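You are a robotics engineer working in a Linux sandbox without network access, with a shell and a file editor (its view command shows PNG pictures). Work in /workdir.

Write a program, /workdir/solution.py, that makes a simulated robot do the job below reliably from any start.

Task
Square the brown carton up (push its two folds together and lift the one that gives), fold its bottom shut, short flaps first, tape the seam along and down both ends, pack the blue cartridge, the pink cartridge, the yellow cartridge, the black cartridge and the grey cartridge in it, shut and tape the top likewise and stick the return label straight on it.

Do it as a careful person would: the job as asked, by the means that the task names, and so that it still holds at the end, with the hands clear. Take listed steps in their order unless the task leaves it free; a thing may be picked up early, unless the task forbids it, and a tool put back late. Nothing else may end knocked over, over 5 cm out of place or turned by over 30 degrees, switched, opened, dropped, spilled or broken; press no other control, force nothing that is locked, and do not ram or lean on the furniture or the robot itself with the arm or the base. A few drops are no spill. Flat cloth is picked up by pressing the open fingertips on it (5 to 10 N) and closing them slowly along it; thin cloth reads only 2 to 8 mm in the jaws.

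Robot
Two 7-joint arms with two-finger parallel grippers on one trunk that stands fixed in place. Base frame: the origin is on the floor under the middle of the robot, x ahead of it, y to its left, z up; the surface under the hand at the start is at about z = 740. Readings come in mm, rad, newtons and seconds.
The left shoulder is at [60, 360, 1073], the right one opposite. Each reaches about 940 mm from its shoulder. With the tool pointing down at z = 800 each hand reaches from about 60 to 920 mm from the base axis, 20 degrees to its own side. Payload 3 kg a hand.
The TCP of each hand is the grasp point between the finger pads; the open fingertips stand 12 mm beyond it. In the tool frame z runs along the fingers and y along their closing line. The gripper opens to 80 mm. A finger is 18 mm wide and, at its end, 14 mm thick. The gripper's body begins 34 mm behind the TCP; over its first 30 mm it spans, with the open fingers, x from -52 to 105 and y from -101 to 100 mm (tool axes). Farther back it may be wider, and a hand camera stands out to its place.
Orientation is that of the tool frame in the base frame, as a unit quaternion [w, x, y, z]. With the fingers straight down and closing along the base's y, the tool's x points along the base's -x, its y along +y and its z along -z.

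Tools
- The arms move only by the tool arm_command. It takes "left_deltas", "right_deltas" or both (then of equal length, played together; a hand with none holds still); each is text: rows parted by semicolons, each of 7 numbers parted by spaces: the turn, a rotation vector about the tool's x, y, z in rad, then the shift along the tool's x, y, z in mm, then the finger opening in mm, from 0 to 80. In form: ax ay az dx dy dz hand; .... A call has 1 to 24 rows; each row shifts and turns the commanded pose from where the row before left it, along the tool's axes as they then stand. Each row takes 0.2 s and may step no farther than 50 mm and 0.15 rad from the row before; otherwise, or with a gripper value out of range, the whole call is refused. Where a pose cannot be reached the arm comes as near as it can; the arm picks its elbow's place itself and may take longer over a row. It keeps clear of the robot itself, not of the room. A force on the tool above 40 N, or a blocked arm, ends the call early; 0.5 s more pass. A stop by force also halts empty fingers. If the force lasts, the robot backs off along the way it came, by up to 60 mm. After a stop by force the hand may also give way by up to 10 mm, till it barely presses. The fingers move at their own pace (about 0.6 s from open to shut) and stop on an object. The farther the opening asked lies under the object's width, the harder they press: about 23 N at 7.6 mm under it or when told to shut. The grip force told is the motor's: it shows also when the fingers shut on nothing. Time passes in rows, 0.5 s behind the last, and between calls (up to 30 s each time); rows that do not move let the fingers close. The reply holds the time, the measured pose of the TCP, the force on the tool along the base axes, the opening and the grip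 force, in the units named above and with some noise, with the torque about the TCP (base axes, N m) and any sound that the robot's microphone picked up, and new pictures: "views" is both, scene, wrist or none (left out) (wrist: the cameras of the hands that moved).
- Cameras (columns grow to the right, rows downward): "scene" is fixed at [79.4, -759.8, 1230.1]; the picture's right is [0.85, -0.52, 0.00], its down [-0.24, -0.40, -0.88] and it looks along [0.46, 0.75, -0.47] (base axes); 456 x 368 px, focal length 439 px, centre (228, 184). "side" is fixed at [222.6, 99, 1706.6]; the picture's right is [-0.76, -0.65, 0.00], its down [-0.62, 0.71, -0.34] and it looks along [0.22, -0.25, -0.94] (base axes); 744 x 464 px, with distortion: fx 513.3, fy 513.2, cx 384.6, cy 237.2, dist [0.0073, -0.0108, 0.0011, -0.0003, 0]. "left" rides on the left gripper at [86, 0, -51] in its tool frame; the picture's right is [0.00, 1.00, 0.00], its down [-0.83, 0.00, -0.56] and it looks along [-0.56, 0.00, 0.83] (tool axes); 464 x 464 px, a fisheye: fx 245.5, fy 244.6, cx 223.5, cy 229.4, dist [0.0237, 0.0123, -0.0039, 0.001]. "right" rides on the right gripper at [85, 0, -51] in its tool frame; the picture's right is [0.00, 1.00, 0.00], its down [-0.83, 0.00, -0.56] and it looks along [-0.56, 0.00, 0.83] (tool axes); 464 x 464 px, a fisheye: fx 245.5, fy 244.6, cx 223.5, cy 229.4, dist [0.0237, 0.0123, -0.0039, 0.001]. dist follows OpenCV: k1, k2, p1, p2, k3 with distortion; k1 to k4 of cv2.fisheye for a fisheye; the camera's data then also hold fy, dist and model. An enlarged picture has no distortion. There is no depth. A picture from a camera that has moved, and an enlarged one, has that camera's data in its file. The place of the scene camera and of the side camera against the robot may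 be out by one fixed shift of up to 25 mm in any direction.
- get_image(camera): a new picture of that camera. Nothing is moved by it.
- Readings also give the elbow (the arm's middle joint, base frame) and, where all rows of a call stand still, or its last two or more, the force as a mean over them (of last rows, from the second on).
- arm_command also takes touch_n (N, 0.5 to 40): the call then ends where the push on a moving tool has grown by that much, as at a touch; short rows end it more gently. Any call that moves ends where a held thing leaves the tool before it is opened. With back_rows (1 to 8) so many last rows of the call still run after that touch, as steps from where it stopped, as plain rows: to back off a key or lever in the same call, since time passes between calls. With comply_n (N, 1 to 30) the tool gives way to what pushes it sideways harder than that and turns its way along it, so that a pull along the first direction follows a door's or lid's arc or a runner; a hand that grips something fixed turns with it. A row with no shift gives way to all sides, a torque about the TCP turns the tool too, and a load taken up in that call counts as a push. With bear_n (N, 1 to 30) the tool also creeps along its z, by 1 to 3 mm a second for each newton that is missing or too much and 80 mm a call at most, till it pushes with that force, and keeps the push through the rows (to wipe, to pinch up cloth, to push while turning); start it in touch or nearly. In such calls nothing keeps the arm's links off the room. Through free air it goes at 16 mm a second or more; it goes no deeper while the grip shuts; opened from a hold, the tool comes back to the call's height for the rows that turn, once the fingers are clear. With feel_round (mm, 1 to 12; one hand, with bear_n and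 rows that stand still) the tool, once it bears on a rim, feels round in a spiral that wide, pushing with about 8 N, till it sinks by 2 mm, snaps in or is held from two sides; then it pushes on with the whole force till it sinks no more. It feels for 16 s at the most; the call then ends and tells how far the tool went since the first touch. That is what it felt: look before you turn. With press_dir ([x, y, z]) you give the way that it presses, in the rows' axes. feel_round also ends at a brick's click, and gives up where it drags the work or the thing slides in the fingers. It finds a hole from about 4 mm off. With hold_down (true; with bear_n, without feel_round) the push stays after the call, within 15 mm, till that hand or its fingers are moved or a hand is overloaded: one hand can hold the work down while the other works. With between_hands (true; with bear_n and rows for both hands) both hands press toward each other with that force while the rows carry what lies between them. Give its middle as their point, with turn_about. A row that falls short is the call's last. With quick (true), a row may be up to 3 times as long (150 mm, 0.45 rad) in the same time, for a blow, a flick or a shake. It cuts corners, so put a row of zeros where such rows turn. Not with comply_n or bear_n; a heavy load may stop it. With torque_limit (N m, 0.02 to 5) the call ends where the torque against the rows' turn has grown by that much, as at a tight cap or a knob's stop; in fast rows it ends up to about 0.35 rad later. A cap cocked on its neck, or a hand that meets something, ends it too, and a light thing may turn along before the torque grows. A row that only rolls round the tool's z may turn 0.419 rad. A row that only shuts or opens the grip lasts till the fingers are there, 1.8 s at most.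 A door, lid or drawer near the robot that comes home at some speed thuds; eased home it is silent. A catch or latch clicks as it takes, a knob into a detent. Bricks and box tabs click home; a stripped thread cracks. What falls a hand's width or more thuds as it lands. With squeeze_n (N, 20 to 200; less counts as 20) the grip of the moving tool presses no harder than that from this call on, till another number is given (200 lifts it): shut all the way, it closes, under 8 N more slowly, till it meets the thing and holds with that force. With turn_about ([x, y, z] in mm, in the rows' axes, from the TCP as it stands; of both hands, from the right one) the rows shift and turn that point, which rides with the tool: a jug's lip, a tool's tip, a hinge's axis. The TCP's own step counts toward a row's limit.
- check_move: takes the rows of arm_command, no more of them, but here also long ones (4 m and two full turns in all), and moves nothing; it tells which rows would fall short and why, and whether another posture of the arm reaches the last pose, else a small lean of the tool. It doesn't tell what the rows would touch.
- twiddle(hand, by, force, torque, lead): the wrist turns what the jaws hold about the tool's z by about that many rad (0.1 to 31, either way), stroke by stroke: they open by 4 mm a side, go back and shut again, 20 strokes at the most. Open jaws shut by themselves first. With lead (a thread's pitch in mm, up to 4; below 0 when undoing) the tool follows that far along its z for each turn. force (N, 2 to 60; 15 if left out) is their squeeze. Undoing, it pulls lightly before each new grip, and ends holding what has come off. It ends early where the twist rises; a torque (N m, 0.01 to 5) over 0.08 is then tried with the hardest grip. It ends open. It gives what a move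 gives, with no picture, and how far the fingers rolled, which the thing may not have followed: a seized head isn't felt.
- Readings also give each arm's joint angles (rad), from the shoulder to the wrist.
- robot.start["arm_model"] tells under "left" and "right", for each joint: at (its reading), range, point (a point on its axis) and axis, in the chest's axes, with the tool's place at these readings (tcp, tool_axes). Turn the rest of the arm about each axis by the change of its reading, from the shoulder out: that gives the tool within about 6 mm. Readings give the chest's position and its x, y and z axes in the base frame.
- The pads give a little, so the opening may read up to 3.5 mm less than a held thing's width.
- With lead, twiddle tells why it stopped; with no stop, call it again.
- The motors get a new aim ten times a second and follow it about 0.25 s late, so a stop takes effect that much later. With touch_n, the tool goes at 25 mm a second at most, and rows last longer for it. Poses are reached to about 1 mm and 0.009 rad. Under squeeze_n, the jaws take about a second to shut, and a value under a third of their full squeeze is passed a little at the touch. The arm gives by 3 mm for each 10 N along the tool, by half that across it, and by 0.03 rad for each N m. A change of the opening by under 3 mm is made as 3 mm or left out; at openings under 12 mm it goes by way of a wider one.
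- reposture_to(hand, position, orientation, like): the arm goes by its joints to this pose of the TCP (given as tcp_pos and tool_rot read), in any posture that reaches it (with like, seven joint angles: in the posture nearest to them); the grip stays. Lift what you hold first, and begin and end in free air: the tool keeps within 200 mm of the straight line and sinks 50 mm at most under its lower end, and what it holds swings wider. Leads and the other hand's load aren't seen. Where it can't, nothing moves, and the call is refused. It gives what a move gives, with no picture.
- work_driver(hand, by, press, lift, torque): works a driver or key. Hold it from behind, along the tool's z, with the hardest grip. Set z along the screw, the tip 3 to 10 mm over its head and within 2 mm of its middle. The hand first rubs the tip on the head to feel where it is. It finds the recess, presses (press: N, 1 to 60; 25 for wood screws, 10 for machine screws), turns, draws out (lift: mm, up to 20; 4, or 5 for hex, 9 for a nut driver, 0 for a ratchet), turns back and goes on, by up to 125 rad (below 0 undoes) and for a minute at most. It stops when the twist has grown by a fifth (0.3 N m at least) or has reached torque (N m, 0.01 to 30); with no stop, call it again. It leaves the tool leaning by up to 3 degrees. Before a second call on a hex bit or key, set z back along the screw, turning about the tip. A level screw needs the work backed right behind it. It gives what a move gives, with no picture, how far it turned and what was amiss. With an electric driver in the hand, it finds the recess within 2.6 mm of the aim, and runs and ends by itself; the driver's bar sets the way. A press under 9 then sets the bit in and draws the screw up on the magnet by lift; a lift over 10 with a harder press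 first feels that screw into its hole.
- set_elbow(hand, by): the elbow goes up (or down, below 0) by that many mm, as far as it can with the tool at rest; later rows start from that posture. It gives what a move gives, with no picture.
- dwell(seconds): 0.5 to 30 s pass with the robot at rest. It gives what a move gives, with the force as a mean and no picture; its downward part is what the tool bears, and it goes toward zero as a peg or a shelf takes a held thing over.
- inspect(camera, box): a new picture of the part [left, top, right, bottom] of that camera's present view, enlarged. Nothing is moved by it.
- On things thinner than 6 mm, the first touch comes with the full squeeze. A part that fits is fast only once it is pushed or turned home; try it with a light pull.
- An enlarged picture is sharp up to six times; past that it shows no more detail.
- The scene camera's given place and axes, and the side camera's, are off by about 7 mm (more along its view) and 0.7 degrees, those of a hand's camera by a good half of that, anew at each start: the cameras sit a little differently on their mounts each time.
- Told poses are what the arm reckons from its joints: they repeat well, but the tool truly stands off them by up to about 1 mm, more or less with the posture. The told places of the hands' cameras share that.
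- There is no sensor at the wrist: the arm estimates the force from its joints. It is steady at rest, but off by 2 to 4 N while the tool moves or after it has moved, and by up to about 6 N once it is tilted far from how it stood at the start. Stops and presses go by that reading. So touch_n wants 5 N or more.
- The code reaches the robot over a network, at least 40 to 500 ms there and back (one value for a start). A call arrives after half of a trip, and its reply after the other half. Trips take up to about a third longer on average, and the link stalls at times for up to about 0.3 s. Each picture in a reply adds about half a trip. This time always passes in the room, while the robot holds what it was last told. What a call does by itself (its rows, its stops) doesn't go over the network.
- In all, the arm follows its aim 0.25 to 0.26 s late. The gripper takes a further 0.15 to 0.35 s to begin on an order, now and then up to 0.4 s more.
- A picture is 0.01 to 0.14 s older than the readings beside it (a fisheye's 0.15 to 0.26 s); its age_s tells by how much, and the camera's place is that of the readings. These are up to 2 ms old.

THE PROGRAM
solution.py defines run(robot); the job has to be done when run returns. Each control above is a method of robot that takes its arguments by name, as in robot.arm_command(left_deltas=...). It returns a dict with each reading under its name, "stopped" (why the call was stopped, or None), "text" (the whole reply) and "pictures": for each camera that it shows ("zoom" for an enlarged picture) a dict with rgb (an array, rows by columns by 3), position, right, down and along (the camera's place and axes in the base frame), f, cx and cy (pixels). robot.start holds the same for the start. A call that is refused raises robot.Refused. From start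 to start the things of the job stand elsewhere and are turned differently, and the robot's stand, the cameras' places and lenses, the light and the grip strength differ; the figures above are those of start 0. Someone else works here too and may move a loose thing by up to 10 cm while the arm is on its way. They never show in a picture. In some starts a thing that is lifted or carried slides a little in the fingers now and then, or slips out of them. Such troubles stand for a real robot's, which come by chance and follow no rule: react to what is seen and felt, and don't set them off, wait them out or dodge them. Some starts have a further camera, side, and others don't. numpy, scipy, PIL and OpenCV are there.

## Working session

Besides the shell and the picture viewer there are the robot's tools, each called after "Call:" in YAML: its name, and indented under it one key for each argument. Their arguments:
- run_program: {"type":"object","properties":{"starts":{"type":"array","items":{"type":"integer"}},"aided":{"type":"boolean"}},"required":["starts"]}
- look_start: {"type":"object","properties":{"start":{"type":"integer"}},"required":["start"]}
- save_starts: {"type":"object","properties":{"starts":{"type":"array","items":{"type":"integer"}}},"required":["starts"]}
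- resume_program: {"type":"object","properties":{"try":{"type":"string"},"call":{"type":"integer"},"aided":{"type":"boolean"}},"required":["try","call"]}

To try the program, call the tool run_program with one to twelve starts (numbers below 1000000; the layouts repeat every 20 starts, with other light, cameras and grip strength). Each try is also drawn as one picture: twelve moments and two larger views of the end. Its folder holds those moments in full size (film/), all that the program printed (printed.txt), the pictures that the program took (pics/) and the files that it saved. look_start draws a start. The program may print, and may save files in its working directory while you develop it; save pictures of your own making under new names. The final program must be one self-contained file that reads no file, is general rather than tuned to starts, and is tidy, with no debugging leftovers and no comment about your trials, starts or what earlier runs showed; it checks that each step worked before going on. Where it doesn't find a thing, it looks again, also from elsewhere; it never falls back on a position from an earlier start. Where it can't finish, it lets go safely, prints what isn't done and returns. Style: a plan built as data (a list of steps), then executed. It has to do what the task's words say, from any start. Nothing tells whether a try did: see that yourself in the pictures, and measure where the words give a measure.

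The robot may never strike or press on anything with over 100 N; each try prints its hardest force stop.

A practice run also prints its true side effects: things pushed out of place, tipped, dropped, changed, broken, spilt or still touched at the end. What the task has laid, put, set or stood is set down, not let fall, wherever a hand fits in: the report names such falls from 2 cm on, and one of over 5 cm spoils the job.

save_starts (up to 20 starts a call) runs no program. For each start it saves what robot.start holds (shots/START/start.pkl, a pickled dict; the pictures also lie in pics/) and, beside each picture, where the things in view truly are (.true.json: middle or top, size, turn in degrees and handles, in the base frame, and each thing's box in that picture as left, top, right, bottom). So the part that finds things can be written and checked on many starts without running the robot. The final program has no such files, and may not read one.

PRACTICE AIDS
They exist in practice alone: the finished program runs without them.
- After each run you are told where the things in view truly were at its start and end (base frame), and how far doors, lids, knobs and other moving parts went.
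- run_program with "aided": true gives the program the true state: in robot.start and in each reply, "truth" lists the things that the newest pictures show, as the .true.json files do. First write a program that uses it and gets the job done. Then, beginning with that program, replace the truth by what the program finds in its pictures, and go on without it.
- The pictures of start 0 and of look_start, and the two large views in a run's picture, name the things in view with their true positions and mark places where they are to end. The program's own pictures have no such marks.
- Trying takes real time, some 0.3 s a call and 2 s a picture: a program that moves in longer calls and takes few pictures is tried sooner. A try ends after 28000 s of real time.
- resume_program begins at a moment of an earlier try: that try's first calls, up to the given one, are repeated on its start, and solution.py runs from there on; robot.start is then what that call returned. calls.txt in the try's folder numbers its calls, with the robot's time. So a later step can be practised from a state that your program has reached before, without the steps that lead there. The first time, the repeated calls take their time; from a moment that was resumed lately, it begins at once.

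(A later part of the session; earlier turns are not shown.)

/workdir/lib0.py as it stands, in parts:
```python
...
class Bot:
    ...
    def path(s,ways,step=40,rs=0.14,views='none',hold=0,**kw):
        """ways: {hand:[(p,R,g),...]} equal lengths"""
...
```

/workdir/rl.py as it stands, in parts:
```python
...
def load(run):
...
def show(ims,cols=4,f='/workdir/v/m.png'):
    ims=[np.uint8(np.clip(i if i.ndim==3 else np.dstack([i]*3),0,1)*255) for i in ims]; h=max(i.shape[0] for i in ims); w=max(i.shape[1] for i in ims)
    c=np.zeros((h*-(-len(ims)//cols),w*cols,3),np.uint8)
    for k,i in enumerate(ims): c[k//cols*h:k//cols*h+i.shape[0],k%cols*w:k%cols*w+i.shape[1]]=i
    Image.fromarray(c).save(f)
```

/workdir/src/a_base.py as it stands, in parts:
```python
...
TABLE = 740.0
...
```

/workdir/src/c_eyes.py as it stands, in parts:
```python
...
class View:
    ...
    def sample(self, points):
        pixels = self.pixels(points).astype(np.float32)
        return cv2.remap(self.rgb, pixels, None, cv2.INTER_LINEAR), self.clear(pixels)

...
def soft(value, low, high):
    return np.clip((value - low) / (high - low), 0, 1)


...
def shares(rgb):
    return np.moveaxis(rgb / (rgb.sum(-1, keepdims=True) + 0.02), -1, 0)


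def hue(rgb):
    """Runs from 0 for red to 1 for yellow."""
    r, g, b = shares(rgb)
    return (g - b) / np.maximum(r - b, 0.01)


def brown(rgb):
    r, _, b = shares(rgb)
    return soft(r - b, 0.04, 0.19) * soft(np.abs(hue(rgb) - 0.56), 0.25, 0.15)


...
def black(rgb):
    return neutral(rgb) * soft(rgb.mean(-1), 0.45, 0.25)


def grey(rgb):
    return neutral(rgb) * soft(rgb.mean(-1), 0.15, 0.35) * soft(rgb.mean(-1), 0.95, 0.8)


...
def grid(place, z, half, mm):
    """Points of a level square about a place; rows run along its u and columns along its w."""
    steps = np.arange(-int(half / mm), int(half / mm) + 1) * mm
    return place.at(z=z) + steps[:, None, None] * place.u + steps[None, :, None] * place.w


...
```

Call:
run_program:
  starts: [34,36,37,38,39,20]
  aided: true

```text
start 34: the program ran to its end; ended at 642 s after 301 calls; force stops 1, the hardest at 40 N; side effects: none; picture: runs/095_start34/film.png
truly, at the start (base frame, mm): brown carton middle [538.0, -163.0, 742.0], turned -88.0 degrees; blue cartridge middle [462.0, 34.0, 764.0], turned -87.0 degrees; brown carton inside top [493.0, -164.0, 818.0], turned -88.0 degrees; pink cartridge middle [518.0, 35.0, 764.0], turned -92.0 degrees; yellow cartridge middle [574.0, 36.0, 764.0], turned -88.0 degrees; black cartridge middle [630.0, 36.0, 764.0], turned -86.0 degrees; grey cartridge middle [686.0, 37.0, 764.0], turned -91.0 degrees; return label middle [570.0, 178.0, 815.0], turned -71.0 degrees; label feeder middle [601.0, 189.0, 777.0], turned -71.0 degrees; brown carton left wall middle [536.0, -127.0, 748.0], turned to 2.0 degrees (shut 90.0, open 0.0); brown carton left bottom flap middle [451.0, -131.0, 748.0], turned to 0.0 degrees (shut 90.0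, open 0.0); brown carton back wall middle [544.0, -312.0, 751.0], turned to 178.0 degrees (shut 90.0, open 0.0); brown carton front bottom flap middle [449.0, -166.0, 742.0], turned to 0.0 degrees (shut 90.0, open 0.0); brown carton back bottom flap middle [455.0, -316.0, 751.0], turned to 0.0 degrees (shut 90.0, open 0.0); brown carton left top flap middle [621.0, -124.0, 748.0], turned to 0.0 degrees (shut 90.0, open 0.0); brown carton front top flap middle [626.0, -159.0, 742.0], turned to 0.0 degrees (shut 90.0, open 0.0)
truly, at the end (base frame, mm): brown carton middle [427.0, -268.0, 866.0], turned -149.0 degrees; blue cartridge middle [462.0, 34.0, 764.0], turned -87.0 degrees; brown carton inside top [467.0, -333.0, 911.0], turned -149.0 degrees; pink cartridge middle [518.0, 35.0, 764.0], turned -92.0 degrees; yellow cartridge middle [574.0, 36.0, 764.0], turned -88.0 degrees; black cartridge middle [630.0, 36.0, 764.0], turned -86.0 degrees; grey cartridge middle [686.0, 37.0, 764.0], turned -91.0 degrees; return label middle [570.0, 178.0, 815.0], turned -71.0 degrees; brown carton back bottom flap middle [485.0, -376.0, 940.0], turned to 52.9 degrees (shut 90.0, open 0.0); brown carton right bottom flap middle [402.0, -375.0, 913.0], turned to 90.0 degrees (shut 90.0, open 0.0); brown carton right wall middle [369.0, -393.0, 866.0], turned to 87.4 degrees (shut 90.0, open 0.0); brown carton back wall middle [501.0, -402.0, 866.0], turned to 92.6 degrees (shut 90.0, open 0.0); green tape gun middle [540.0, -571.0, 769.0], turned 23.0 degrees; brown carton front bottom flap middle [443.0, -294.0, 940.0], turned to 53.3 degrees (shut 90.0, open 0.0); label feeder middle [601.0, 189.0, 777.0], turned -71.0 degrees; brown carton right top flap middle [368.0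, -393.0, 782.0], turned to -0.0 degrees (shut 90.0, open 0.0)
truly, parts that move: brown carton left wall turns from 90 (shut) to 0 (open) degrees: 2 at the start, 2 to 134.9 on the way, 87.4 at the end; brown carton left bottom flap turns from 90 (shut) to 0 (open) degrees: 0 at the start, 0 to 149.6 on the way, 89.4 at the end; brown carton back wall turns from 90 (shut) to 0 (open) degrees: 178 at the start, 45.1 to 178 on the way, 92.6 at the end; brown carton front bottom flap turns from 90 (shut) to 0 (open) degrees: 0 at the start, 0 to 90.4 on the way, 53.3 at the end; brown carton back bottom flap turns from 90 (shut) to 0 (open) degrees: 0 at the start, -1.9 to 90.3 on the way, 52.9 at the end; brown carton left top flap turns from 90 (shut) to 0 (open) degrees: 0 at the start, 0 to 0 on the way, 0 at the end; brown carton front top flap turns from 90 (shut) to 0 (open) degrees: 0 at the start, -1.7 to 1 on the way, 0.1 at the end; brown carton back top flap turns from 90 (shut) to 0 (open) degrees: 0 at the start, -0.4 to 1.5 on the way, 0.7 at the end
 -3] g21.8/20  
   296 r [ 519 -599  771] F[-1  0 -3] g21.8/20  stopped in row 11 (right hand): the force on the tool changed by as much as was asked; the commanded pose now 
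   297 r [ 519 -598  771] F[-2  0  2] g44.9  
   298 r [ 519 -598  820] F[ 1  1 -1] g44.9  
   299 r [ 521 -598 1071] F[0 2 0] g44.9  
   300 r [ 400 -650 1090] F[2 1 0] g44.9 RP 
LEFT 19
                                                                                                                                                                                                                                                                                                                                                                                                                                                                                                                                                                                                                                                                                                                                                                                                                                                                                                                                                                                                                                                                                                                                                                                                                                                                                                                                                                                                                                                                                                                                                                                                                                                                                                                                                                                                                                                                                                                                                                                                                                                                                
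END t642 [(8, 'the gun has slipped'), (8, 'the gun has turned in the fingers'), (8, 'the gun has slipped'), (8, 'the gun has slipped')]

start 36: the program ran to its end; ended at 1376 s after 602 calls; force stops 0; side effects: none; picture: runs/095_start36/film.png
truly, at the start (base frame, mm): brown carton middle [679.0, -208.0, 742.0], turned -97.0 degrees; blue cartridge middle [549.0, 44.0, 764.0], turned -94.0 degrees; brown carton inside top [635.0, -202.0, 818.0], turned -97.0 degrees; pink cartridge middle [605.0, 39.0, 764.0], turned -99.0 degrees; yellow cartridge middle [660.0, 33.0, 764.0], turned -95.0 degrees; black cartridge middle [716.0, 28.0, 764.0], turned -93.0 degrees; grey cartridge middle [772.0, 22.0, 764.0], turned -98.0 degrees; return label middle [620.0, 196.0, 815.0], turned -99.0 degrees; brown carton back bottom flap middle [573.0, -346.0, 751.0], turned to 0.0 degrees (shut 90.0, open 0.0); brown carton front bottom flap middle [591.0, -197.0, 742.0], turned to 0.0 degrees (shut 90.0, open 0.0); brown carton right bottom flap middle [572.0, -381.0, 744.0], turned to -0.0 degrees (shut 90.0, open 0.0); brown carton left bottom flap middle [599.0, -163.0, 748.0], turned to 0.0 degrees (shut 90.0, open 0.0); brown carton back wall middle [661.0, -357.0, 751.0], turned to 178.0 degrees (shut 90.0, open 0.0); label feeder middle [652.0, 190.0, 777.0], turned -99.0 degrees; brown carton right wall middle [656.0, -392.0, 744.0], turned to 2.0 degrees (shut 90.0, open 0.0); brown carton left wall middle [684.0, -173.0, 748.0], turned to 2.0 degrees (shut 90.0, open 0.0)
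truly, at the end (base frame, mm): brown carton middle [653.0, -292.0, 792.0], turned -106.0 degrees; blue cartridge middle [525.0, -252.0, 766.0], turned 74.0 degrees; brown carton inside top [579.0, -271.0, 748.0], turned -106.0 degrees; pink cartridge middle [638.0, -292.0, 765.0], turned 74.0 degrees; yellow cartridge middle [615.0, -285.0, 767.0], turned 75.0 degrees; black cartridge middle [591.0, -280.0, 765.0], turned 75.0 degrees; grey cartridge middle [566.0, -273.0, 767.0], turned 73.0 degrees; return label middle [536.0, -258.0, 845.0], turned 164.0 degrees; label feeder middle [652.0, 190.0, 777.0], turned -99.0 degrees; brown carton right top flap middle [557.0, -344.0, 839.0], turned to 89.9 degrees (shut 90.0, open 0.0); brown carton right wall middle [548.0, -381.0, 792.0], turned to 88.2 degrees (shut 90.0, open 0.0); green tape gun middle [676.0, -587.0, 769.0], turned 11.0 degrees
truly, parts that move: brown carton back bottom flap turns from 90 (shut) to 0 (open) degrees: 0 at the start, -2.1 to 90.3 on the way, 90 at the end; brown carton front bottom flap turns from 90 (shut) to 0 (open) degrees: 0 at the start, 0 to 90.3 on the way, 90 at the end; brown carton right bottom flap turns from 90 (shut) to 0 (open) degrees: -0 at the start, -0 to 148.2 on the way, 89.7 at the end; brown carton left bottom flap turns from 90 (shut) to 0 (open) degrees: 0 at the start, 0 to 150.2 on the way, 89.7 at the end; brown carton back wall turns from 90 (shut) to 0 (open) degrees: 178 at the start, 45.6 to 178 on the way, 91.8 at the end; brown carton right wall turns from 90 (shut) to 0 (open) degrees: 2 at the start, 2 to 134.4 on the way, 88.2 at the end; brown carton left wall turns from 90 (shut) to 0 (open) degrees: 2 at the start, 2 to 134.4 on the way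, 88.2 at the end; brown carton back top flap turns from 90 (shut) to 0 (open) degrees: 0 at the start, -140.7 to 90.3 on the way, 90.2 at the end
  
   589 r [ 550 -210  865] F[0 1 1] g10.6  
   590 r [ 550 -209  868] F[-2  1  2] g40.6  
   591 r [ 532 -272  861] F[1 1 2] g40.6  
   592 r [ 526 -294  866] F[-2 -1  0] g40.6  
   593 r [ 526 -293 1070] F[-2  0  1] g40.6  
   594 r [ 571 -262 1070] F[-1  0  1] g40.6 RP 
   595 r [ 571 -262  995] F[2 0 2] g79.9  
    596 label (536 -258 -106) err -0.5 0.3 0.4
#26 finish @596 t1371
   597 r [ 571 -262 1070] F[-1  1  1] g79.9  
   598 r [ 400 -650 1090] F[-1  0  1] g79.9 RP 
LEFT 0
                                                                                                                                                                                                                                                                                                                                                                                                                                                                                                                                                                                                                                                                                                                                                                                                                                                                                                                                                                                                                                                                                                                                                                                                                                                                                                                                                                                                                                                                                                                                                                                                                                                                                                                                                                                                                                     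                                                                                                                                                                                                                                           
END t1375

start 37: the program ran to its end; ended at 1493 s after 676 calls; force stops 0; side effects: black cartridge was let fall 2 cm into its place; picture: runs/095_start37/film.png
truly, at the start (base frame, mm): brown carton middle [551.0, -167.0, 742.0], turned -103.0 degrees; blue cartridge middle [482.0, 30.0, 764.0], turned -83.0 degrees; brown carton inside top [508.0, -157.0, 818.0], turned -103.0 degrees; pink cartridge middle [537.0, 35.0, 764.0], turned -88.0 degrees; yellow cartridge middle [593.0, 40.0, 764.0], turned -84.0 degrees; black cartridge middle [649.0, 45.0, 764.0], turned -82.0 degrees; grey cartridge middle [705.0, 50.0, 764.0], turned -87.0 degrees; return label middle [532.0, 188.0, 815.0], turned -90.0 degrees; label feeder middle [565.0, 188.0, 777.0], turned -90.0 degrees; brown carton back top flap middle [603.0, -334.0, 751.0], turned to 0.0 degrees (shut 90.0, open 0.0); brown carton front top flap middle [638.0, -188.0, 742.0], turned to 0.0 degrees (shut 90.0, open 0.0); brown carton left top flap middle [642.0, -153.0, 748.0], turned to 0.0 degrees (shut 90.0, open 0.0); brown carton back wall middle [516.0, -313.0, 751.0], turned to 178.0 degrees (shut 90.0, open 0.0); brown carton right top flap middle [591.0, -367.0, 744.0], turned to -0.0 degrees (shut 90.0, open 0.0); brown carton left wall middle [559.0, -133.0, 748.0], turned to 2.0 degrees (shut 90.0, open 0.0); cartridge tray middle [593.0, 40.0, 747.0], turned -85.0 degrees
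truly, at the end (base frame, mm): brown carton middle [556.0, -286.0, 792.0], turned -108.0 degrees; blue cartridge middle [423.0, -253.0, 767.0], turned 73.0 degrees; brown carton inside top [483.0, -263.0, 748.0], turned -108.0 degrees; pink cartridge middle [538.0, -284.0, 765.0], turned 73.0 degrees; yellow cartridge middle [515.0, -278.0, 767.0], turned 73.0 degrees; black cartridge middle [491.0, -272.0, 765.0], turned 73.0 degrees; grey cartridge middle [468.0, -264.0, 767.0], turned 73.0 degrees; return label middle [443.0, -246.0, 845.0], turned 162.0 degrees; green tape gun middle [527.0, -561.0, 769.0], turned -2.0 degrees; label feeder middle [565.0, 188.0, 777.0], turned -90.0 degrees; brown carton right top flap middle [459.0, -335.0, 839.0], turned to 89.9 degrees (shut 90.0, open 0.0); brown carton right wall middle [449.0, -372.0, 792.0], turned to 87.5 degrees (shut 90.0, open 0.0); green two-by-four brick middle [651.0, 600.0, 752.0], turned 91.0 degrees; blue two-by-two brick middle [711.0, 583.0, 752.0], turned -92.0 degrees
truly, parts that move: brown carton back top flap turns from 90 (shut) to 0 (open) degrees: 0 at the start, -141.3 to 90.3 on the way, 90.2 at the end; brown carton front top flap turns from 90 (shut) to 0 (open) degrees: 0 at the start, -142.5 to 90.3 on the way, 90 at the end; brown carton left top flap turns from 90 (shut) to 0 (open) degrees: 0 at the start, 0 to 148.8 on the way, 89.9 at the end; brown carton back wall turns from 90 (shut) to 0 (open) degrees: 178 at the start, 45 to 178 on the way, 92.5 at the end; brown carton right top flap turns from 90 (shut) to 0 (open) degrees: -0 at the start, -0 to 147.2 on the way, 89.9 at the end; brown carton left wall turns from 90 (shut) to 0 (open) degrees: 2 at the start,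 2 to 96.5 on the way, 87.5 at the end; brown carton right wall turns from 90 (shut) to 0 (open) degrees: 2 at the start, 2 to 135 on the way, 87.5 at the end; brown carton back bottom flap turns from 90 (shut) to 0 (open) degrees: 0 at the start, -2 to 90.3 on the way, 90 at the end
r [ 438 -261  861] F[0 0 0] g40.0  
   670 r [ 432 -282  865] F[ 0 -1  0] g40.0  
   671 r [ 432 -282 1071] F[ 1 -1  0] g40.0  
   672 r [ 473 -254 1070] F[-1 -1 -1] g40.0 RP 
   673 r [ 474 -254  995] F[-1 -1 -2] g80.0  
    674 label (443 -246 -108) err 0.3 -0.1 0.5
#26 finish @674 t1488
   675 r [ 473 -254 1070] F[ 0  0 -1] g80.0  
   676 r [ 400 -651 1090] F[ 1  0 -1] g80.0 RP 
LEFT 0
                                                                                                                                                                                                                                                                                                                                                                                                                                                                                                                                                                                                                                                                                                                                                                                                                                                                                                                                                                                                                                                                                                                                                                                                                                                                                                                                                                                                                                                                                                                                                                                                                                                                                                                                                                                           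                                                                                                                                                                                                                                                                                     
END t1492 [(9, 'stopped in row 8 (right hand): the held thing left'), (12, 'a long flap stands up again')]

start 38: the program ran to its end; ended at 1000 s after 539 calls; force stops 0; side effects: yellow cartridge was let fall 2 cm into its place; picture: runs/095_start38/film.png
truly, at the start (base frame, mm): brown carton middle [514.0, -165.0, 742.0], turned -112.0 degrees; blue cartridge middle [570.0, 42.0, 764.0], turned 90.0 degrees; brown carton inside top [473.0, -149.0, 818.0], turned -112.0 degrees; pink cartridge middle [514.0, 44.0, 764.0], turned 85.0 degrees; yellow cartridge middle [458.0, 46.0, 764.0], turned 89.0 degrees; black cartridge middle [402.0, 48.0, 764.0], turned 91.0 degrees; grey cartridge middle [346.0, 51.0, 764.0], turned 86.0 degrees; return label middle [513.0, 210.0, 815.0], turned -74.0 degrees; label feeder middle [545.0, 219.0, 777.0], turned -74.0 degrees; brown carton back top flap middle [542.0, -337.0, 751.0], turned to 0.0 degrees (shut 90.0, open 0.0); brown carton front top flap middle [597.0, -197.0, 742.0], turned to 0.0 degrees (shut 90.0, open 0.0); brown carton left top flap middle [606.0, -163.0, 748.0], turned to 0.0 degrees (shut 90.0, open 0.0); carton leaflet middle [842.0, -234.0, 873.0], turned -103.0 degrees; brown carton back wall middle [459.0, -304.0, 751.0], turned to 178.0 degrees (shut 90.0, open 0.0); brown carton left wall middle [527.0, -132.0, 748.0], turned to 2.0 degrees (shut 90.0, open 0.0); brown carton back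 bottom flap middle [377.0, -272.0, 751.0], turned to 0.0 degrees (shut 90.0, open 0.0)
truly, at the end (base frame, mm): brown carton middle [507.0, -279.0, 792.0], turned -111.0 degrees; blue cartridge middle [382.0, -230.0, 767.0], turned 69.0 degrees; brown carton inside top [435.0, -252.0, 748.0], turned -111.0 degrees; pink cartridge middle [486.0, -276.0, 766.0], turned 69.0 degrees; yellow cartridge middle [462.0, -269.0, 766.0], turned 69.0 degrees; black cartridge middle [402.0, 48.0, 764.0], turned 91.0 degrees; grey cartridge middle [346.0, 51.0, 764.0], turned 86.0 degrees; return label middle [513.0, 210.0, 815.0], turned -74.0 degrees; brown carton right top flap middle [395.0, -360.0, 877.0], turned to -0.0 degrees (shut 90.0, open 0.0); label feeder middle [545.0, 219.0, 777.0], turned -74.0 degrees; green tape gun middle [495.0, -513.0, 769.0], turned -7.0 degrees; brown carton right wall middle [395.0, -360.0, 792.0], turned to 87.6 degrees (shut 90.0, open 0.0)
truly, parts that move: brown carton back top flap turns from 90 (shut) to 0 (open) degrees: 0 at the start, -140 to 1 on the way, -83.1 at the end; brown carton front top flap turns from 90 (shut) to 0 (open) degrees: 0 at the start, -139.5 to 0.6 on the way, -83 at the end; brown carton left top flap turns from 90 (shut) to 0 (open) degrees: 0 at the start, 0 to 0 on the way, 0 at the end; brown carton back wall turns from 90 (shut) to 0 (open) degrees: 178 at the start, 45 to 178 on the way, 92.4 at the end; brown carton left wall turns from 90 (shut) to 0 (open) degrees: 2 at the start, 2 to 96.4 on the way, 87.6 at the end; brown carton back bottom flap turns from 90 (shut) to 0 (open) degrees: 0 at the start, -2 to 90.3 on the way, 90 at the end; brown carton left bottom flap turns from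 90 (shut) to 0 (open) degrees: 0 at the start, 0 to 148 on the way, 89.9 at the end; brown carton front bottom flap turns from 90 (shut) to 0 (open) degrees: 0 at the start, -0.1 to 90.3 on the way, 90.2 at the end
20 335 942] F[0 0 1] g79.9  
    537 black NOT FOUND [402.0, 48.0, 764.0]
FAILED 537 [('pack', 1684), ('find_cartridge', 1258)]
Could not pack the black cartridge: the black cartridge is not to be seen
   538 l [ 420  336 1070] F[2 0 0] g79.9  
   539 l [ 480  400 1090] F[ 0  0 -1] g79.9 RP 
LEFT 11
                                                                                                                                                                                                                                                                                                                                                                                                                                                                                                                                                                                                                                                                                                                                                                                                                                                                                                                                                                                                                                                                                                                                                                                                                                                                                                                                                                                                                                                                                                                                                                                                                                                                                                                                                                                                                                                                                                                                                           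                                                                                                                     
END t999 [(16, 'the black cartridge is not to be seen'), (16, 'the black cartridge is not to be seen'), (16, 'the black cartridge is not to be seen'), (16, 'the black cartridge is not to be seen')]

start 39: the program ran to its end; ended at 1274 s after 611 calls; force stops 0; side effects: pink cartridge was let fall 2 cm into its place; yellow cartridge was let fall 2 cm into its place; picture: runs/095_start39/film.png
truly, at the start (base frame, mm): brown carton middle [475.0, -150.0, 742.0], turned -109.0 degrees; blue cartridge middle [345.0, 84.0, 764.0], turned -92.0 degrees; brown carton inside top [432.0, -135.0, 818.0], turned -109.0 degrees; pink cartridge middle [401.0, 80.0, 764.0], turned -97.0 degrees; yellow cartridge middle [457.0, 76.0, 764.0], turned -93.0 degrees; black cartridge middle [512.0, 72.0, 764.0], turned -91.0 degrees; grey cartridge middle [568.0, 68.0, 764.0], turned -96.0 degrees; return label middle [422.0, 231.0, 815.0], turned -95.0 degrees; label feeder middle [455.0, 228.0, 777.0], turned -95.0 degrees; brown carton back top flap middle [511.0, -320.0, 751.0], turned to 0.0 degrees (shut 90.0, open 0.0); brown carton front top flap middle [559.0, -178.0, 742.0], turned to 0.0 degrees (shut 90.0, open 0.0); cartridge tray middle [456.0, 76.0, 747.0], turned -94.0 degrees; brown carton left top flap middle [566.0, -143.0, 748.0], turned to 0.0 degrees (shut 90.0, open 0.0); brown carton right top flap middle [496.0, -352.0, 744.0], turned to -0.0 degrees (shut 90.0, open 0.0); carton leaflet middle [801.0, -193.0, 873.0], turned -95.0 degrees; brown carton back wall middle [427.0, -292.0, 751.0], turned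 to 178.0 degrees (shut 90.0, open 0.0)
truly, at the end (base frame, mm): brown carton middle [509.0, -246.0, 792.0], turned -107.0 degrees; blue cartridge middle [379.0, -209.0, 765.0], turned -106.0 degrees; brown carton inside top [435.0, -224.0, 748.0], turned -107.0 degrees; pink cartridge middle [491.0, -249.0, 766.0], turned -107.0 degrees; yellow cartridge middle [470.0, -236.0, 767.0], turned -107.0 degrees; black cartridge middle [444.0, -237.0, 766.0], turned -107.0 degrees; grey cartridge middle [423.0, -221.0, 767.0], turned -108.0 degrees; return label middle [394.0, -204.0, 845.0], turned 164.0 degrees; label feeder middle [455.0, 228.0, 777.0], turned -95.0 degrees; green tape gun middle [503.0, -523.0, 769.0], turned -6.0 degrees; green two-by-four brick middle [551.0, 650.0, 752.0], turned 91.0 degrees; blue two-by-two brick middle [611.0, 633.0, 752.0], turned -92.0 degrees; brown carton right top flap middle [412.0, -297.0, 839.0], turned to 89.9 degrees (shut 90.0, open 0.0); brown carton right wall middle [402.0, -334.0, 792.0], turned to 87.5 degrees (shut 90.0, open 0.0)
truly, parts that move: brown carton back top flap turns from 90 (shut) to 0 (open) degrees: 0 at the start, -141.9 to 90.3 on the way, 90.2 at the end; brown carton front top flap turns from 90 (shut) to 0 (open) degrees: 0 at the start, -138.2 to 90.3 on the way, 90 at the end; brown carton left top flap turns from 90 (shut) to 0 (open) degrees: 0 at the start, 0 to 148.3 on the way, 89.9 at the end; brown carton right top flap turns from 90 (shut) to 0 (open) degrees: -0 at the start, -0 to 147.3 on the way, 89.9 at the end; brown carton back wall turns from 90 (shut) to 0 (open) degrees: 178 at the start, 45 to 178 on the way, 92.5 at the end; brown carton left wall turns from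 90 (shut) to 0 (open) degrees: 2 at the start, 2 to 135 on the way, 87.5 at the end; brown carton right wall turns from 90 (shut) to 0 (open) degrees: 2 at the start, 2 to 135 on the way, 87.5 at the end; brown carton left bottom flap turns from 90 (shut) to 0 (open) degrees: 0 at the start, 0 to 149 on the way, 89.7 at the end
56  868] F[ 1  0 -2] g40.2  
   604 r [ 390 -218  861] F[0 1 0] g40.2  
   605 r [ 384 -240  865] F[ 0  0 -1] g40.2  
   606 r [ 383 -240 1071] F[ 1  0 -1] g40.2  
   607 r [ 427 -214 1070] F[ 0 -1 -1] g40.2 RP 
   608 r [ 427 -214  994] F[-1 -1 -1] g80.0  
    609 label (394 -204 -106) err 0.1 0.5 -0.5
#26 finish @609 t1269
   610 r [ 427 -214 1070] F[-2  0 -1] g80.0  
   611 r [ 400 -650 1090] F[ 0  0 -2] g80.0 RP 
LEFT 0
                                                                                                                                                                                                                                                                                                                                                                                                                                                                                                                                                                                                                                                                                                                                                                                                                                                                                                                                                                                                                                                                                                                                                                                                                                                                                                                                                                                                                                                                                                                                                                                                                                                                                                         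                                                                                                                                                                                                                                                                                                                                                                       
END t1273 [(16, 'stopped in row 5 (left hand): the held thing left ')]

start 20: the program ran to its end; ended at 1051 s after 522 calls; force stops 0; side effects: yellow cartridge was let fall 2 cm into its place; picture: runs/095_start20/film.png
truly, at the start (base frame, mm): brown carton middle [444.0, -182.0, 742.0], turned -102.0 degrees; blue cartridge middle [345.0, 84.0, 764.0], turned -92.0 degrees; brown carton inside top [401.0, -173.0, 818.0], turned -102.0 degrees; pink cartridge middle [400.0, 80.0, 764.0], turned -97.0 degrees; yellow cartridge middle [456.0, 77.0, 764.0], turned -93.0 degrees; black cartridge middle [512.0, 73.0, 764.0], turned -91.0 degrees; grey cartridge middle [568.0, 70.0, 764.0], turned -96.0 degrees; return label middle [496.0, 255.0, 815.0], turned -115.0 degrees; label feeder middle [526.0, 241.0, 777.0], turned -115.0 degrees; brown carton front top flap middle [531.0, -200.0, 742.0], turned to 0.0 degrees (shut 90.0, open 0.0); brown carton left top flap middle [534.0, -165.0, 748.0], turned to 0.0 degrees (shut 90.0, open 0.0); brown carton back top flap middle [501.0, -347.0, 751.0], turned to 0.0 degrees (shut 90.0, open 0.0); brown carton back wall middle [414.0, -329.0, 751.0], turned to 178.0 degrees (shut 90.0, open 0.0); brown carton left wall middle [451.0, -148.0, 748.0], turned to 2.0 degrees (shut 90.0, open 0.0); brown carton right top flap middle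 [490.0, -380.0, 744.0], turned to -0.0 degrees (shut 90.0, open 0.0); brown carton right wall middle [407.0, -363.0, 744.0], turned to 2.0 degrees (shut 90.0, open 0.0)
truly, at the end (base frame, mm): brown carton middle [517.0, -249.0, 792.0], turned -108.0 degrees; blue cartridge middle [389.0, -209.0, 768.0], turned -108.0 degrees; brown carton inside top [444.0, -225.0, 748.0], turned -108.0 degrees; pink cartridge middle [499.0, -251.0, 766.0], turned -108.0 degrees; yellow cartridge middle [476.0, -245.0, 766.0], turned -108.0 degrees; black cartridge middle [451.0, -238.0, 766.0], turned -109.0 degrees; grey cartridge middle [568.0, 70.0, 764.0], turned -96.0 degrees; return label middle [496.0, 255.0, 815.0], turned -115.0 degrees; label feeder middle [526.0, 241.0, 777.0], turned -115.0 degrees; green tape gun middle [510.0, -518.0, 769.0], turned -10.0 degrees; brown carton right top flap middle [409.0, -334.0, 878.0], turned to -0.0 degrees (shut 90.0, open 0.0); green two-by-four brick middle [551.0, 650.0, 752.0], turned 91.0 degrees; blue two-by-two brick middle [611.0, 633.0, 752.0], turned -92.0 degrees; brown carton right wall middle [409.0, -334.0, 793.0], turned to 88.5 degrees (shut 90.0, open 0.0)
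truly, parts that move: brown carton front top flap turns from 90 (shut) to 0 (open) degrees: 0 at the start, -148.6 to 0.9 on the way, -88.3 at the end; brown carton left top flap turns from 90 (shut) to 0 (open) degrees: 0 at the start, 0 to 0 on the way, 0 at the end; brown carton back top flap turns from 90 (shut) to 0 (open) degrees: 0 at the start, -133.6 to 1.1 on the way, -79.4 at the end; brown carton back wall turns from 90 (shut) to 0 (open) degrees: 178 at the start, 45 to 178 on the way, 91.5 at the end; brown carton left wall turns from 90 (shut) to 0 (open) degrees: 2 at the start, 2 to 135 on the way, 88.5 at the end; brown carton right top flap turns from 90 (shut) to 0 (open) degrees: -0 at the start, -0 to -0 on the way, -0 at the end; brown carton right wall turns from 90 (shut) to 0 (open) degrees: 2 at the start, 2 to 135 on the way, 88.5 at the end; brown carton left bottom flap turns from 90 (shut) to 0 (open) degrees: 0 at the start, 0 to 143.2 on the way, 89.9 at the end
  1 -1] g79.6  
    520 black NOT FOUND [451.0, -238.0, 766.0]
FAILED 520 [('pack', 1684), ('find_cartridge', 1258)]
Could not pack the black cartridge: the black cartridge is not to be seen
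   521 l [ 368  155 1070] F[1 0 0] g79.6  
   522 l [ 480  400 1090] F[2 0 0] g79.6 RP 
LEFT 11
                                                                                                                                                                                                                                                                                                                                                                                                                                                                                                                                                                                                                                                                                                                                                                                                                                                                                                                                                                                                                                                                                                                                                                                                                                                                                                                                                                                                                                                                                                                                                                                                                                                                                                                                                                                                                                                                                                                                                                                                                                                                                
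END t1051 [(16, 'the black cartridge is not to be seen in the carto'), (16, 'the black cartridge is not to be seen'), (16, 'the black cartridge is not to be seen'), (16, 'the black cartridge is not to be seen')]
```

```bash
cd /workdir; for s in 34 36 37 38 39 20; do echo "== $s grip: $(grep -o 'g2[0-9.]*/[0-9]*' runs/095_start$s/printed.txt | cut -d/ -f2 | sort -n | uniq -c | sort -rn | head -2 | tr '\n' ' ')"; grep droop runs/095_start$s/printed.txt | awk '{printf "%s/%s ",$3,$5}'; echo; done; sed -n '/^#7 /,$p' runs/095_start34/printed.txt | grep -v '^ *$' | cut -c1-120 | sed 's/  */ /g' | sed -n '14,75p'
```

```text
== 34 grip:      45 20       1 21 
2.8/1.3 -78.2/11.3 11.1/8.1 0.9/0.4 6.6/15.5 18.1/19.4 1.4/0.4 -23.7/10.9 7.5/5.5 -89.4/11.7 16.2/11.3 
== 36 grip:     124 39      11 40 
0.4/0.4 1.0/-0.1 1.1/0.2 0.2/0.5 -0.1/-0.2 0.6/0.1 0.7/0.4 0.2/0.1 
== 37 grip:     138 34       9 33 
1.1/-0.1 2.9/1.2 2.8/1.7 2.8/1.6 0.6/-0.4 0.5/-0.2 0.8/-0.1 1.1/-0.4 3.4/1.2 3.5/1.6 
== 38 grip:      63 39       6 40 
0.0/0.0 0.4/0.4 0.2/0.6 -0.3/-0.3 
== 39 grip:     134 34       6 35 
0.5/0.4 2.7/0.5 1.1/0.1 0.3/0.4 0.2/-0.1 1.4/0.4 1.3/0.6 1.0/1.3 
== 20 grip:      82 30       3 29 
0.0/0.4 1.2/0.3 1.0/-0.2 0.6/0.3 
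 152 r [ 517 -599 1070] F[ 1 1 -1] g80.0 RP 
 153 r [ 517 -598 940] F[ 1 0 -1] g80.0 
 154 gun (469 -620 23) err -1.4 -0.7 0.2
 155 r [ 519 -599 820] F[1 0 1] g44.9 
 156 r [ 518 -598 770] F[0 1 2] g44.9 
 157 r [ 518 -598 770] F[1 1 2] g21.8/20 
 158 r [ 518 -599 800] F[ 2 0 -5] g21.8/20 
 159 r [ 518 -599 1070] F[ 0 0 -3] g21.8/20 
 160 droop 2.8 true 1.3 c [-32.3 17.5 1. ] grasp 54.0
#8 tape @160 t349
 161 l [ 588 102 1107] F[ 2 0 -2] g79.6 RP 
 162 l [ 447 -275 1070] F[ 2 0 -4] g79.6 RP 
 163 l [ 447 -275 961] F[ 2 0 -1] g69.4 
 164 l [ 450 -281 933] F[ 2 0 16] g69.4 
 165 r [ 518 -598 1246] F[ 1 -1 -6] g21.8/20 
 166 r [ 516 -438 1247] F[ 1 -1 -5] g21.8/20 RP 
 167 r [ 508 -314 1247] F[-1 1 -3] g21.8/20 RP 
 168 droop -78.2 true 11.3 c [-31. 16.9 6.8] grasp 54.0
FAILED 168 [('tape', 1515), ('require', 49)]
Could not tape the bottom: the gun has slipped
 169 l [ 451 -281 974] F[ 3 1 -2] g69.4 
 170 r [ 514 -437 1246] F[ 1 0 -5] g21.8/20 RP 
 171 r [ 518 -599 1247] F[ 0 -1 -6] g21.8/20 RP 
 172 l [ 450 -281 1069] F[ 2 1 -2] g69.4 
 173 l [ 591 100 1105] F[ 3 0 -1] g69.4 RP 
 174 l [ 480 400 1090] F[ 1 -1 -2] g69.4 RP 
 175 droop 11.1 true 8.1 c [-31.5 17.3 5.7] grasp 54.0
 176 r [ 518 -599 1070] F[ 0 0 -4] g21.8/20 
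 177 r [ 518 -599 795] F[ 0 0 -5] g21.8/20 
 178 r [ 518 -599 771] F[ 0 -1 -3] g21.8/20 stopped in row 10 (right hand): the force on the tool changed by as much
 179 r [ 518 -599 771] F[0 0 0] g44.9 
 180 r [ 518 -599 821] F[ 2 -1 0] g44.9 
 181 r [ 520 -599 1070] F[1 1 0] g44.9 
 182 r [ 400 -651 1090] F[ 0 -1 -1] g44.9 RP 
#7 take_gun @182 t401
 183 l [ 525 -164 1194] F[ 0 -1 -1] g69.4 RP 
 184 r [ 444 -469 1199] F[ 0 -2 0] g44.9 RP 
 185 l [ 525 -165 1194] F[ 1 0 -2] g79.6 r [ 444 -469 1199] F[ 0 -1 -1] g80.0 
 187 carton 0.67 (483 -333 -149) s87 L54 54 S91 97 err -0.7 0.1 -0.1 | wall 87 53 53 90 90
 188 l [ 480 401 1090] F[ 3 0 -1] g79.6 RP 
 189 r [ 518 -599 1070] F[1 0 1] g80.0 RP 
 190 r [ 518 -598 940] F[ 0 -1 -1] g80.0 
 191 gun (469 -620 23) err -0.8 0.0 0.3
 192 r [ 519 -599 820] F[ 0 0 -1] g44.9 
 193 r [ 519 -599 770] F[0 0 2] g44.9 
 194 r [ 519 -598 770] F[-2 0 0] g21.8/20 
 195 r [ 518 -599 800] F[ 0 -1 -6] g21.8/20 
 196 r [ 519 -599 1070] F[-1 0 -5] g21.8/20 
 197 droop 0.9 true 0.4 c [-31.9 17.5 1.4] grasp 54.0
#8 tape @197 t426
 198 l [ 590 101 1104] F[0 0 0] g79.6 RP 
 199 l [ 450 -278 1070] F[ 2 0 -3] g79.6 RP 
 200 l [ 450 -278 961] F[ 4 -2 -1] g69.4 
 201 l [ 454 -284 933] F[ 3 2 16] g69.4 
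 202 r [ 518 -598 1248] F[-1 0 -5] g21.8/20 
 203 r [ 518 -437 1247] F[ 1 -1 -5] g21.8/20 RP 
 204 r [ 511 -318 1247] F[-2 1 -4] g21.8/20 RP 
 205 droop 6.6 true 15.5 c [-29. 17.4 9.7] grasp 54.0
 206 r [ 596 -288 1168] F[ 0 0 -4] g21.8/20 
 207 r [ 590 -275 1114] F[-1 -2 -3] g21.8/20 
 208 r [ 587 -271 1111] F[ 0 0 -2] g21.8/20 
 209 r [ 587 -272 1108] F[-1 -2 -4] g21.8/20 
```

```bash
cd /workdir; for s in 38 20; do grep -n "black\|contents" runs/095_start$s/printed.txt | cut -c1-150 | head -22; done; cat > t11.py <<'E'
from rl import *
ims=[]
for run in ('095_start38','095_start20'):
    L=load(run)
    if run.endswith('38'):
        e=[e for e in L if e[0]=='match_cartridge' and e[2][0]=='black' and not e[3]][0]
        ims+=[v.rgb*0.8 for v in e[1]][:3]
    else:
        e=[e for e in L if e[0]=='contents' and e[2][1]=='black']
        for k in (0,1): ims+=[v.rgb*0.8 for v in e[k+0][1]][:2]
show(ims,4,'m.png')
E
python3 t11.py
```

```text
15:    21 black [531. 166. 786.] tilt 90 err [128.8 118.5  22. ]
276:    288 contents blue 21 blu(-7 -33)
305:    318 contents pink 23 blu(-6 -57) pin(2 34)
334:    348 contents yellow 26 blu(-6 -57) pin(-0 57) yel(2 32)
341:    356 black [583. 267. 786.] tilt 86 err [180.7 218.6  22.1]
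347:    364 black NOT FOUND [402.0, 48.0, 764.0]
353:    372 black NOT FOUND [402.0, 48.0, 764.0]
359:    380 black NOT FOUND [402.0, 48.0, 764.0]
365:    388 black NOT FOUND [402.0, 48.0, 764.0]
371:    396 black NOT FOUND [402.0, 48.0, 764.0]
373:Could not pack the black cartridge: the black cartridge is not to be seen
386:    411 black NOT FOUND [402.0, 48.0, 764.0]
392:    419 black NOT FOUND [402.0, 48.0, 764.0]
398:    427 black NOT FOUND [402.0, 48.0, 764.0]
404:    435 black NOT FOUND [402.0, 48.0, 764.0]
410:    443 black NOT FOUND [402.0, 48.0, 764.0]
412:Could not pack the black cartridge: the black cartridge is not to be seen
425:    458 black NOT FOUND [402.0, 48.0, 764.0]
431:    466 black NOT FOUND [402.0, 48.0, 764.0]
437:    474 black NOT FOUND [402.0, 48.0, 764.0]
443:    482 black NOT FOUND [402.0, 48.0, 764.0]
449:    490 black NOT FOUND [402.0, 48.0, 764.0]
276:    289 contents blue 21 blu(-3 -34)
305:    319 contents pink 23 blu(-1 -56) pin(6 33)
334:    349 contents yellow 28 blu(-1 -57) pin(5 56) yel(6 30)
341:    357 black [512.  76. 765.] tilt 0 err [-0.3  2.6  0.6]
363:    379 contents black 3 blu(-2 -57) pin(5 61) yel(6 37) bla(7 11)
365:Could not pack the black cartridge: the black cartridge is not to be seen in the carton
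373:    386 contents black 4 blu(-2 -57) pin(5 61) yel(6 37) bla(7 11)
379:    394 black NOT FOUND [451.0, -238.0, 766.0]
385:    402 black NOT FOUND [451.0, -238.0, 766.0]
391:    410 black NOT FOUND [451.0, -238.0, 766.0]
397:    418 black NOT FOUND [451.0, -238.0, 766.0]
403:    426 black NOT FOUND [451.0, -238.0, 766.0]
405:Could not pack the black cartridge: the black cartridge is not to be seen
413:    433 contents black 4 blu(-2 -57) pin(5 61) yel(6 37) bla(7 11)
419:    441 black NOT FOUND [451.0, -238.0, 766.0]
425:    449 black NOT FOUND [451.0, -238.0, 766.0]
431:    457 black NOT FOUND [451.0, -238.0, 766.0]
437:    465 black NOT FOUND [451.0, -238.0, 766.0]
443:    473 black NOT FOUND [451.0, -238.0, 766.0]
445:Could not pack the black cartridge: the black cartridge is not to be seen
453:    480 contents black 4 blu(-2 -57) pin(4 61) yel(6 37) bla(7 11)
459:    488 black NOT FOUND [451.0, -238.0, 766.0]
```

View /workdir/m.png

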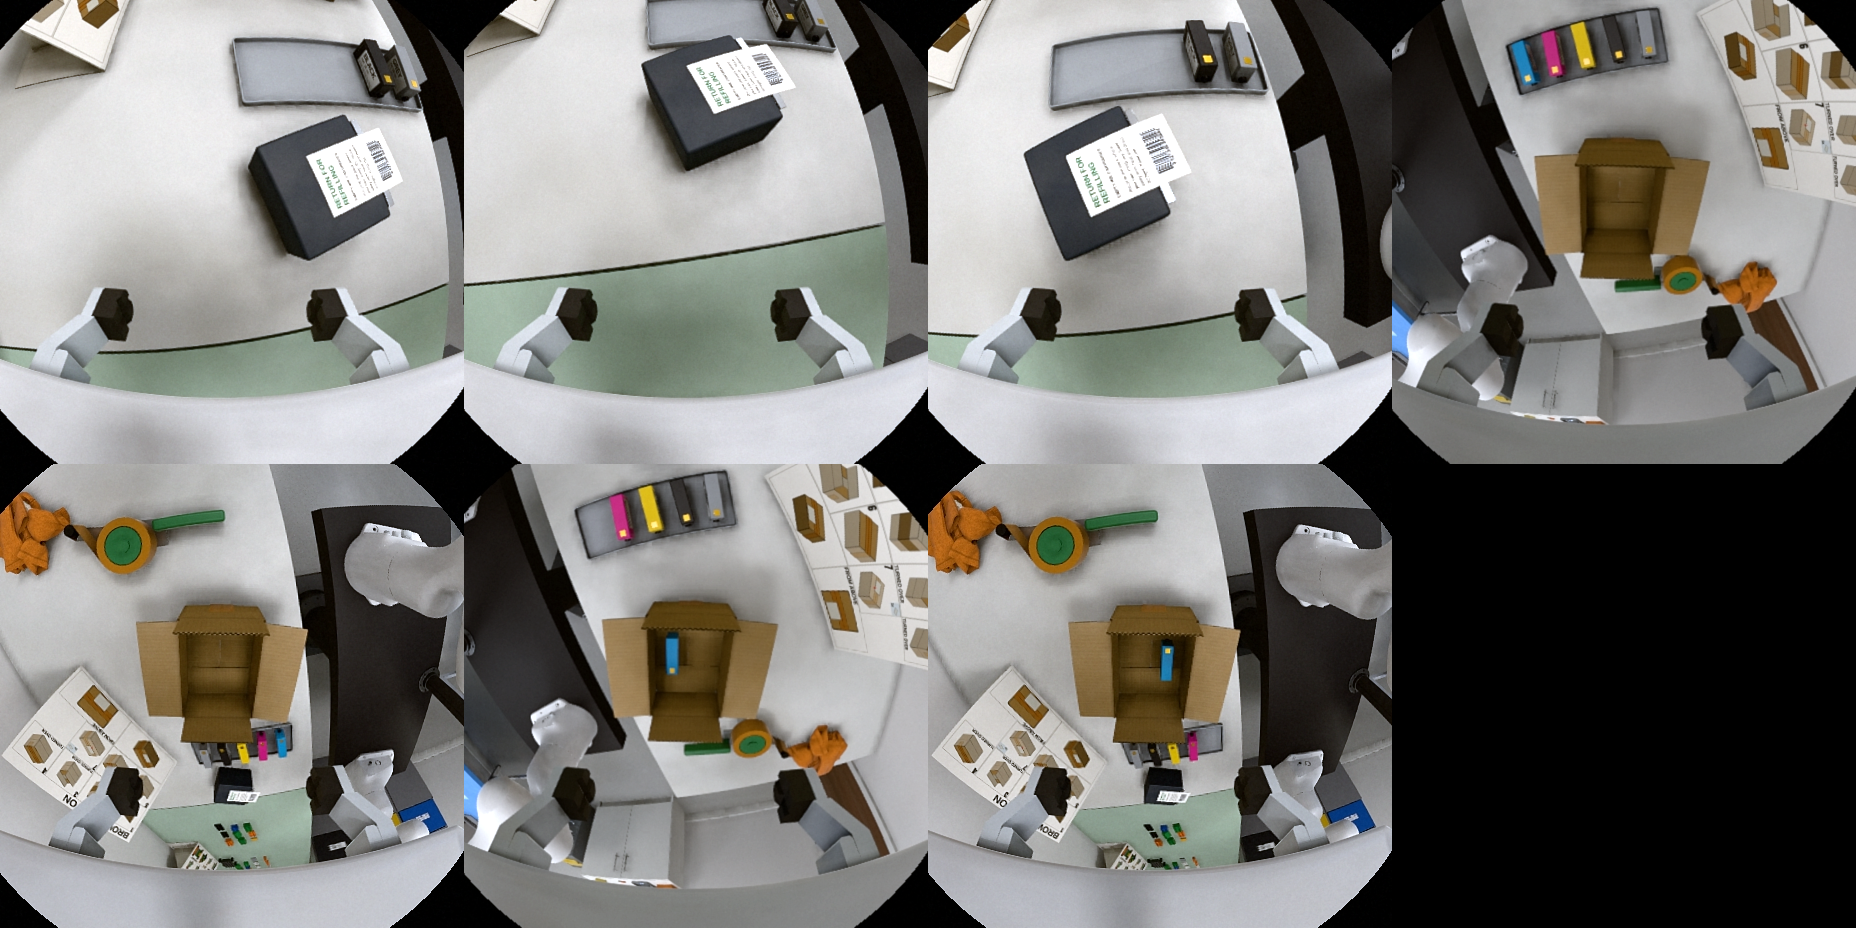

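```bash
cd /workdir; cat > t11.py <<'E'
from rl import *
ims=[]
for run in ('095_start20','095_start36','095_start37','095_start39'):
    L=load(run)
    es=[e for e in L if e[0]=='contents' and e[2][1]=='black']
    print(run,[round(e[3],1) for e in es][:9], [round(e[3],1) for e in L if e[0]=='contents' and e[2][1]=='grey'][:9])
    e=es[5]
    for v in e[1]:
        pts=grid(e[2][0],TABLE+35,90,0.75)[:,32:-32]; rgb=v.sample(pts)[0]
        ims+=[np.hstack([rgb*1.6,np.dstack([black(rgb)]*3)])]
show(ims,4,'m.png')
E
python3 t11.py
```

```text
095_start20 [np.float32(0.0), np.float32(2.8), np.float32(2.8), np.float32(2.2), np.float32(2.2), np.float32(2.3), np.float32(2.3), np.float32(2.3), np.float32(5.8)] [np.float32(0.0), np.float32(1.9), np.float32(1.9), np.float32(2.1), np.float32(2.1), np.float32(2.0), np.float32(2.0), np.float32(1.8), np.float32(2.6)]
095_start36 [np.float32(0.0), np.float32(2.9), np.float32(2.9), np.float32(2.1), np.float32(2.1), np.float32(2.0), np.float32(2.0), np.float32(2.0), np.float32(14.0)] [np.float32(0.1), np.float32(3.6), np.float32(3.6), np.float32(3.0), np.float32(3.0), np.float32(3.0), np.float32(3.0), np.float32(9.0), np.float32(9.0)]
095_start37 [np.float32(0.0), np.float32(2.4), np.float32(2.4), np.float32(2.0), np.float32(2.0), np.float32(1.9), np.float32(1.9), np.float32(1.9), np.float32(8.2)] [np.float32(0.0), np.float32(2.2), np.float32(2.2), np.float32(1.9), np.float32(1.9), np.float32(2.4), np.float32(2.4), np.float32(2.0), np.float32(2.0)]
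095_start39 [np.float32(0.0), np.float32(3.8), np.float32(3.8), np.float32(2.3), np.float32(2.3), np.float32(2.8), np.float32(2.8), np.float32(2.8), np.float32(2.4)] [np.float32(0.0), np.float32(2.8), np.float32(2.8), np.float32(2.5), np.float32(2.5), np.float32(2.3), np.float32(2.3), np.float32(2.6), np.float32(2.9)]
```

```bash
cd /workdir; cat > t11.py <<'E'
from rl import *
ims=[]
for run in ('095_start20','095_start36','095_start37','095_start39'):
    L=load(run)
    es=[e for e in L if e[0]=='contents' and e[2][1]==('black' if run.endswith('20') else 'grey')]
    e=es[-1]
    for v in e[1]:
        pts=grid(e[2][0],TABLE+35,90,0.75)[:,16:-16]; rgb=v.sample(pts)[0]
        ims+=[np.hstack([rgb*1.6,np.dstack([black(rgb),grey(rgb),brown(rgb)])])]
show(ims,4,'m.png')
E
python3 t11.py
```

```text
(no output)
```

View /workdir/m.png

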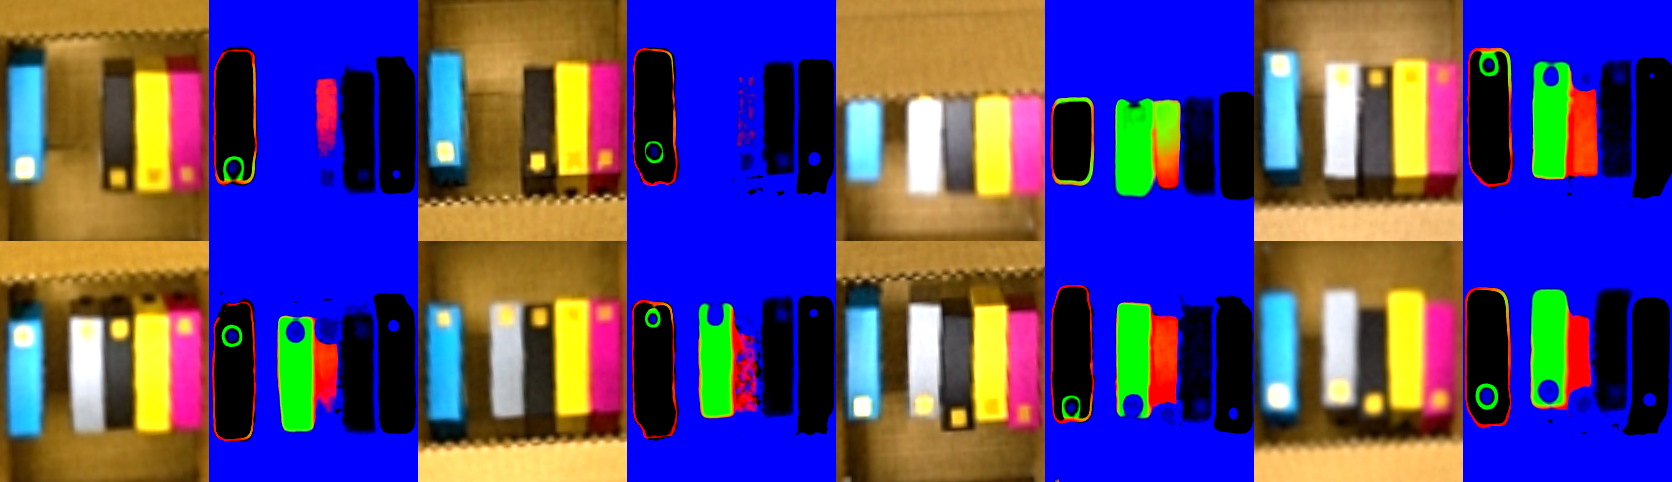

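```bash
cd /workdir; cat > t11.py <<'E'
from rl import *
import glob
def contents2(views,box):
    points = grid(box, TABLE + 35, 90, 2)[:, 8:-8]
    out=[]
    for view in views:
        rgb=view.sample(points)[0]; r,_,b=shares(rgb)
        card=soft(r-b,0.18,0.26)*soft(np.abs(hue(rgb)-0.56),0.22,0.14)
        out.append((1-card).sum()*0.04)
    return out
ims=[]
for run in [os.path.basename(d) for d in sorted(glob.glob('runs/09[15]_*'))+sorted(glob.glob('runs/089_*'))]:
    try: L=load(run)
    except Exception as e: continue
    seen=set(); row=[]
    for e in L:
        if e[0]=='contents' and e[1][0].file not in seen:
            seen.add(e[1][0].file); box=[a for a in e[2] if isinstance(a,Place)][0]
            n=sum(np.hypot(*(np.array(v['centre'][:2])-box[:2]))<100 for k,v in e[4].items() if k.endswith('cartridge'))
            row.append('%d:%.0f/%.0f'%(n,*contents2(e[1],box)))
    print(run,*row[:9])
E
python3 t11.py
```

```text
091_start30 0:4/4 1:36/35 2:66/67 3:86/84 4:96/91 5:121/118
091_start31
091_start32 0:21/12 1:48/43 2:74/71 3:89/90 4:103/100 5:122/119
091_start35 0:13/16 1:36/42 2:67/74 3:85/91 4:96/101 5:116/125
095_start20 0:1/1 1:33/33 2:64/63 3:85/84 4:93/89 4:94/88 4:93/91 4:94/87
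095_start34
095_start36 0:32/110 1:47/114 2:65/125 3:77/134 4:84/144 5:99/155
095_start37 0:2/1 1:34/35 2:65/66 3:85/84 4:91/92 5:118/116
095_start38 0:4/2 1:33/34 2:66/64 3:83/83 3:83/83 3:84/84 3:84/83
095_start39 0:12/6 1:38/37 2:70/68 3:83/85 3:83/87 4:96/95 5:116/122
```

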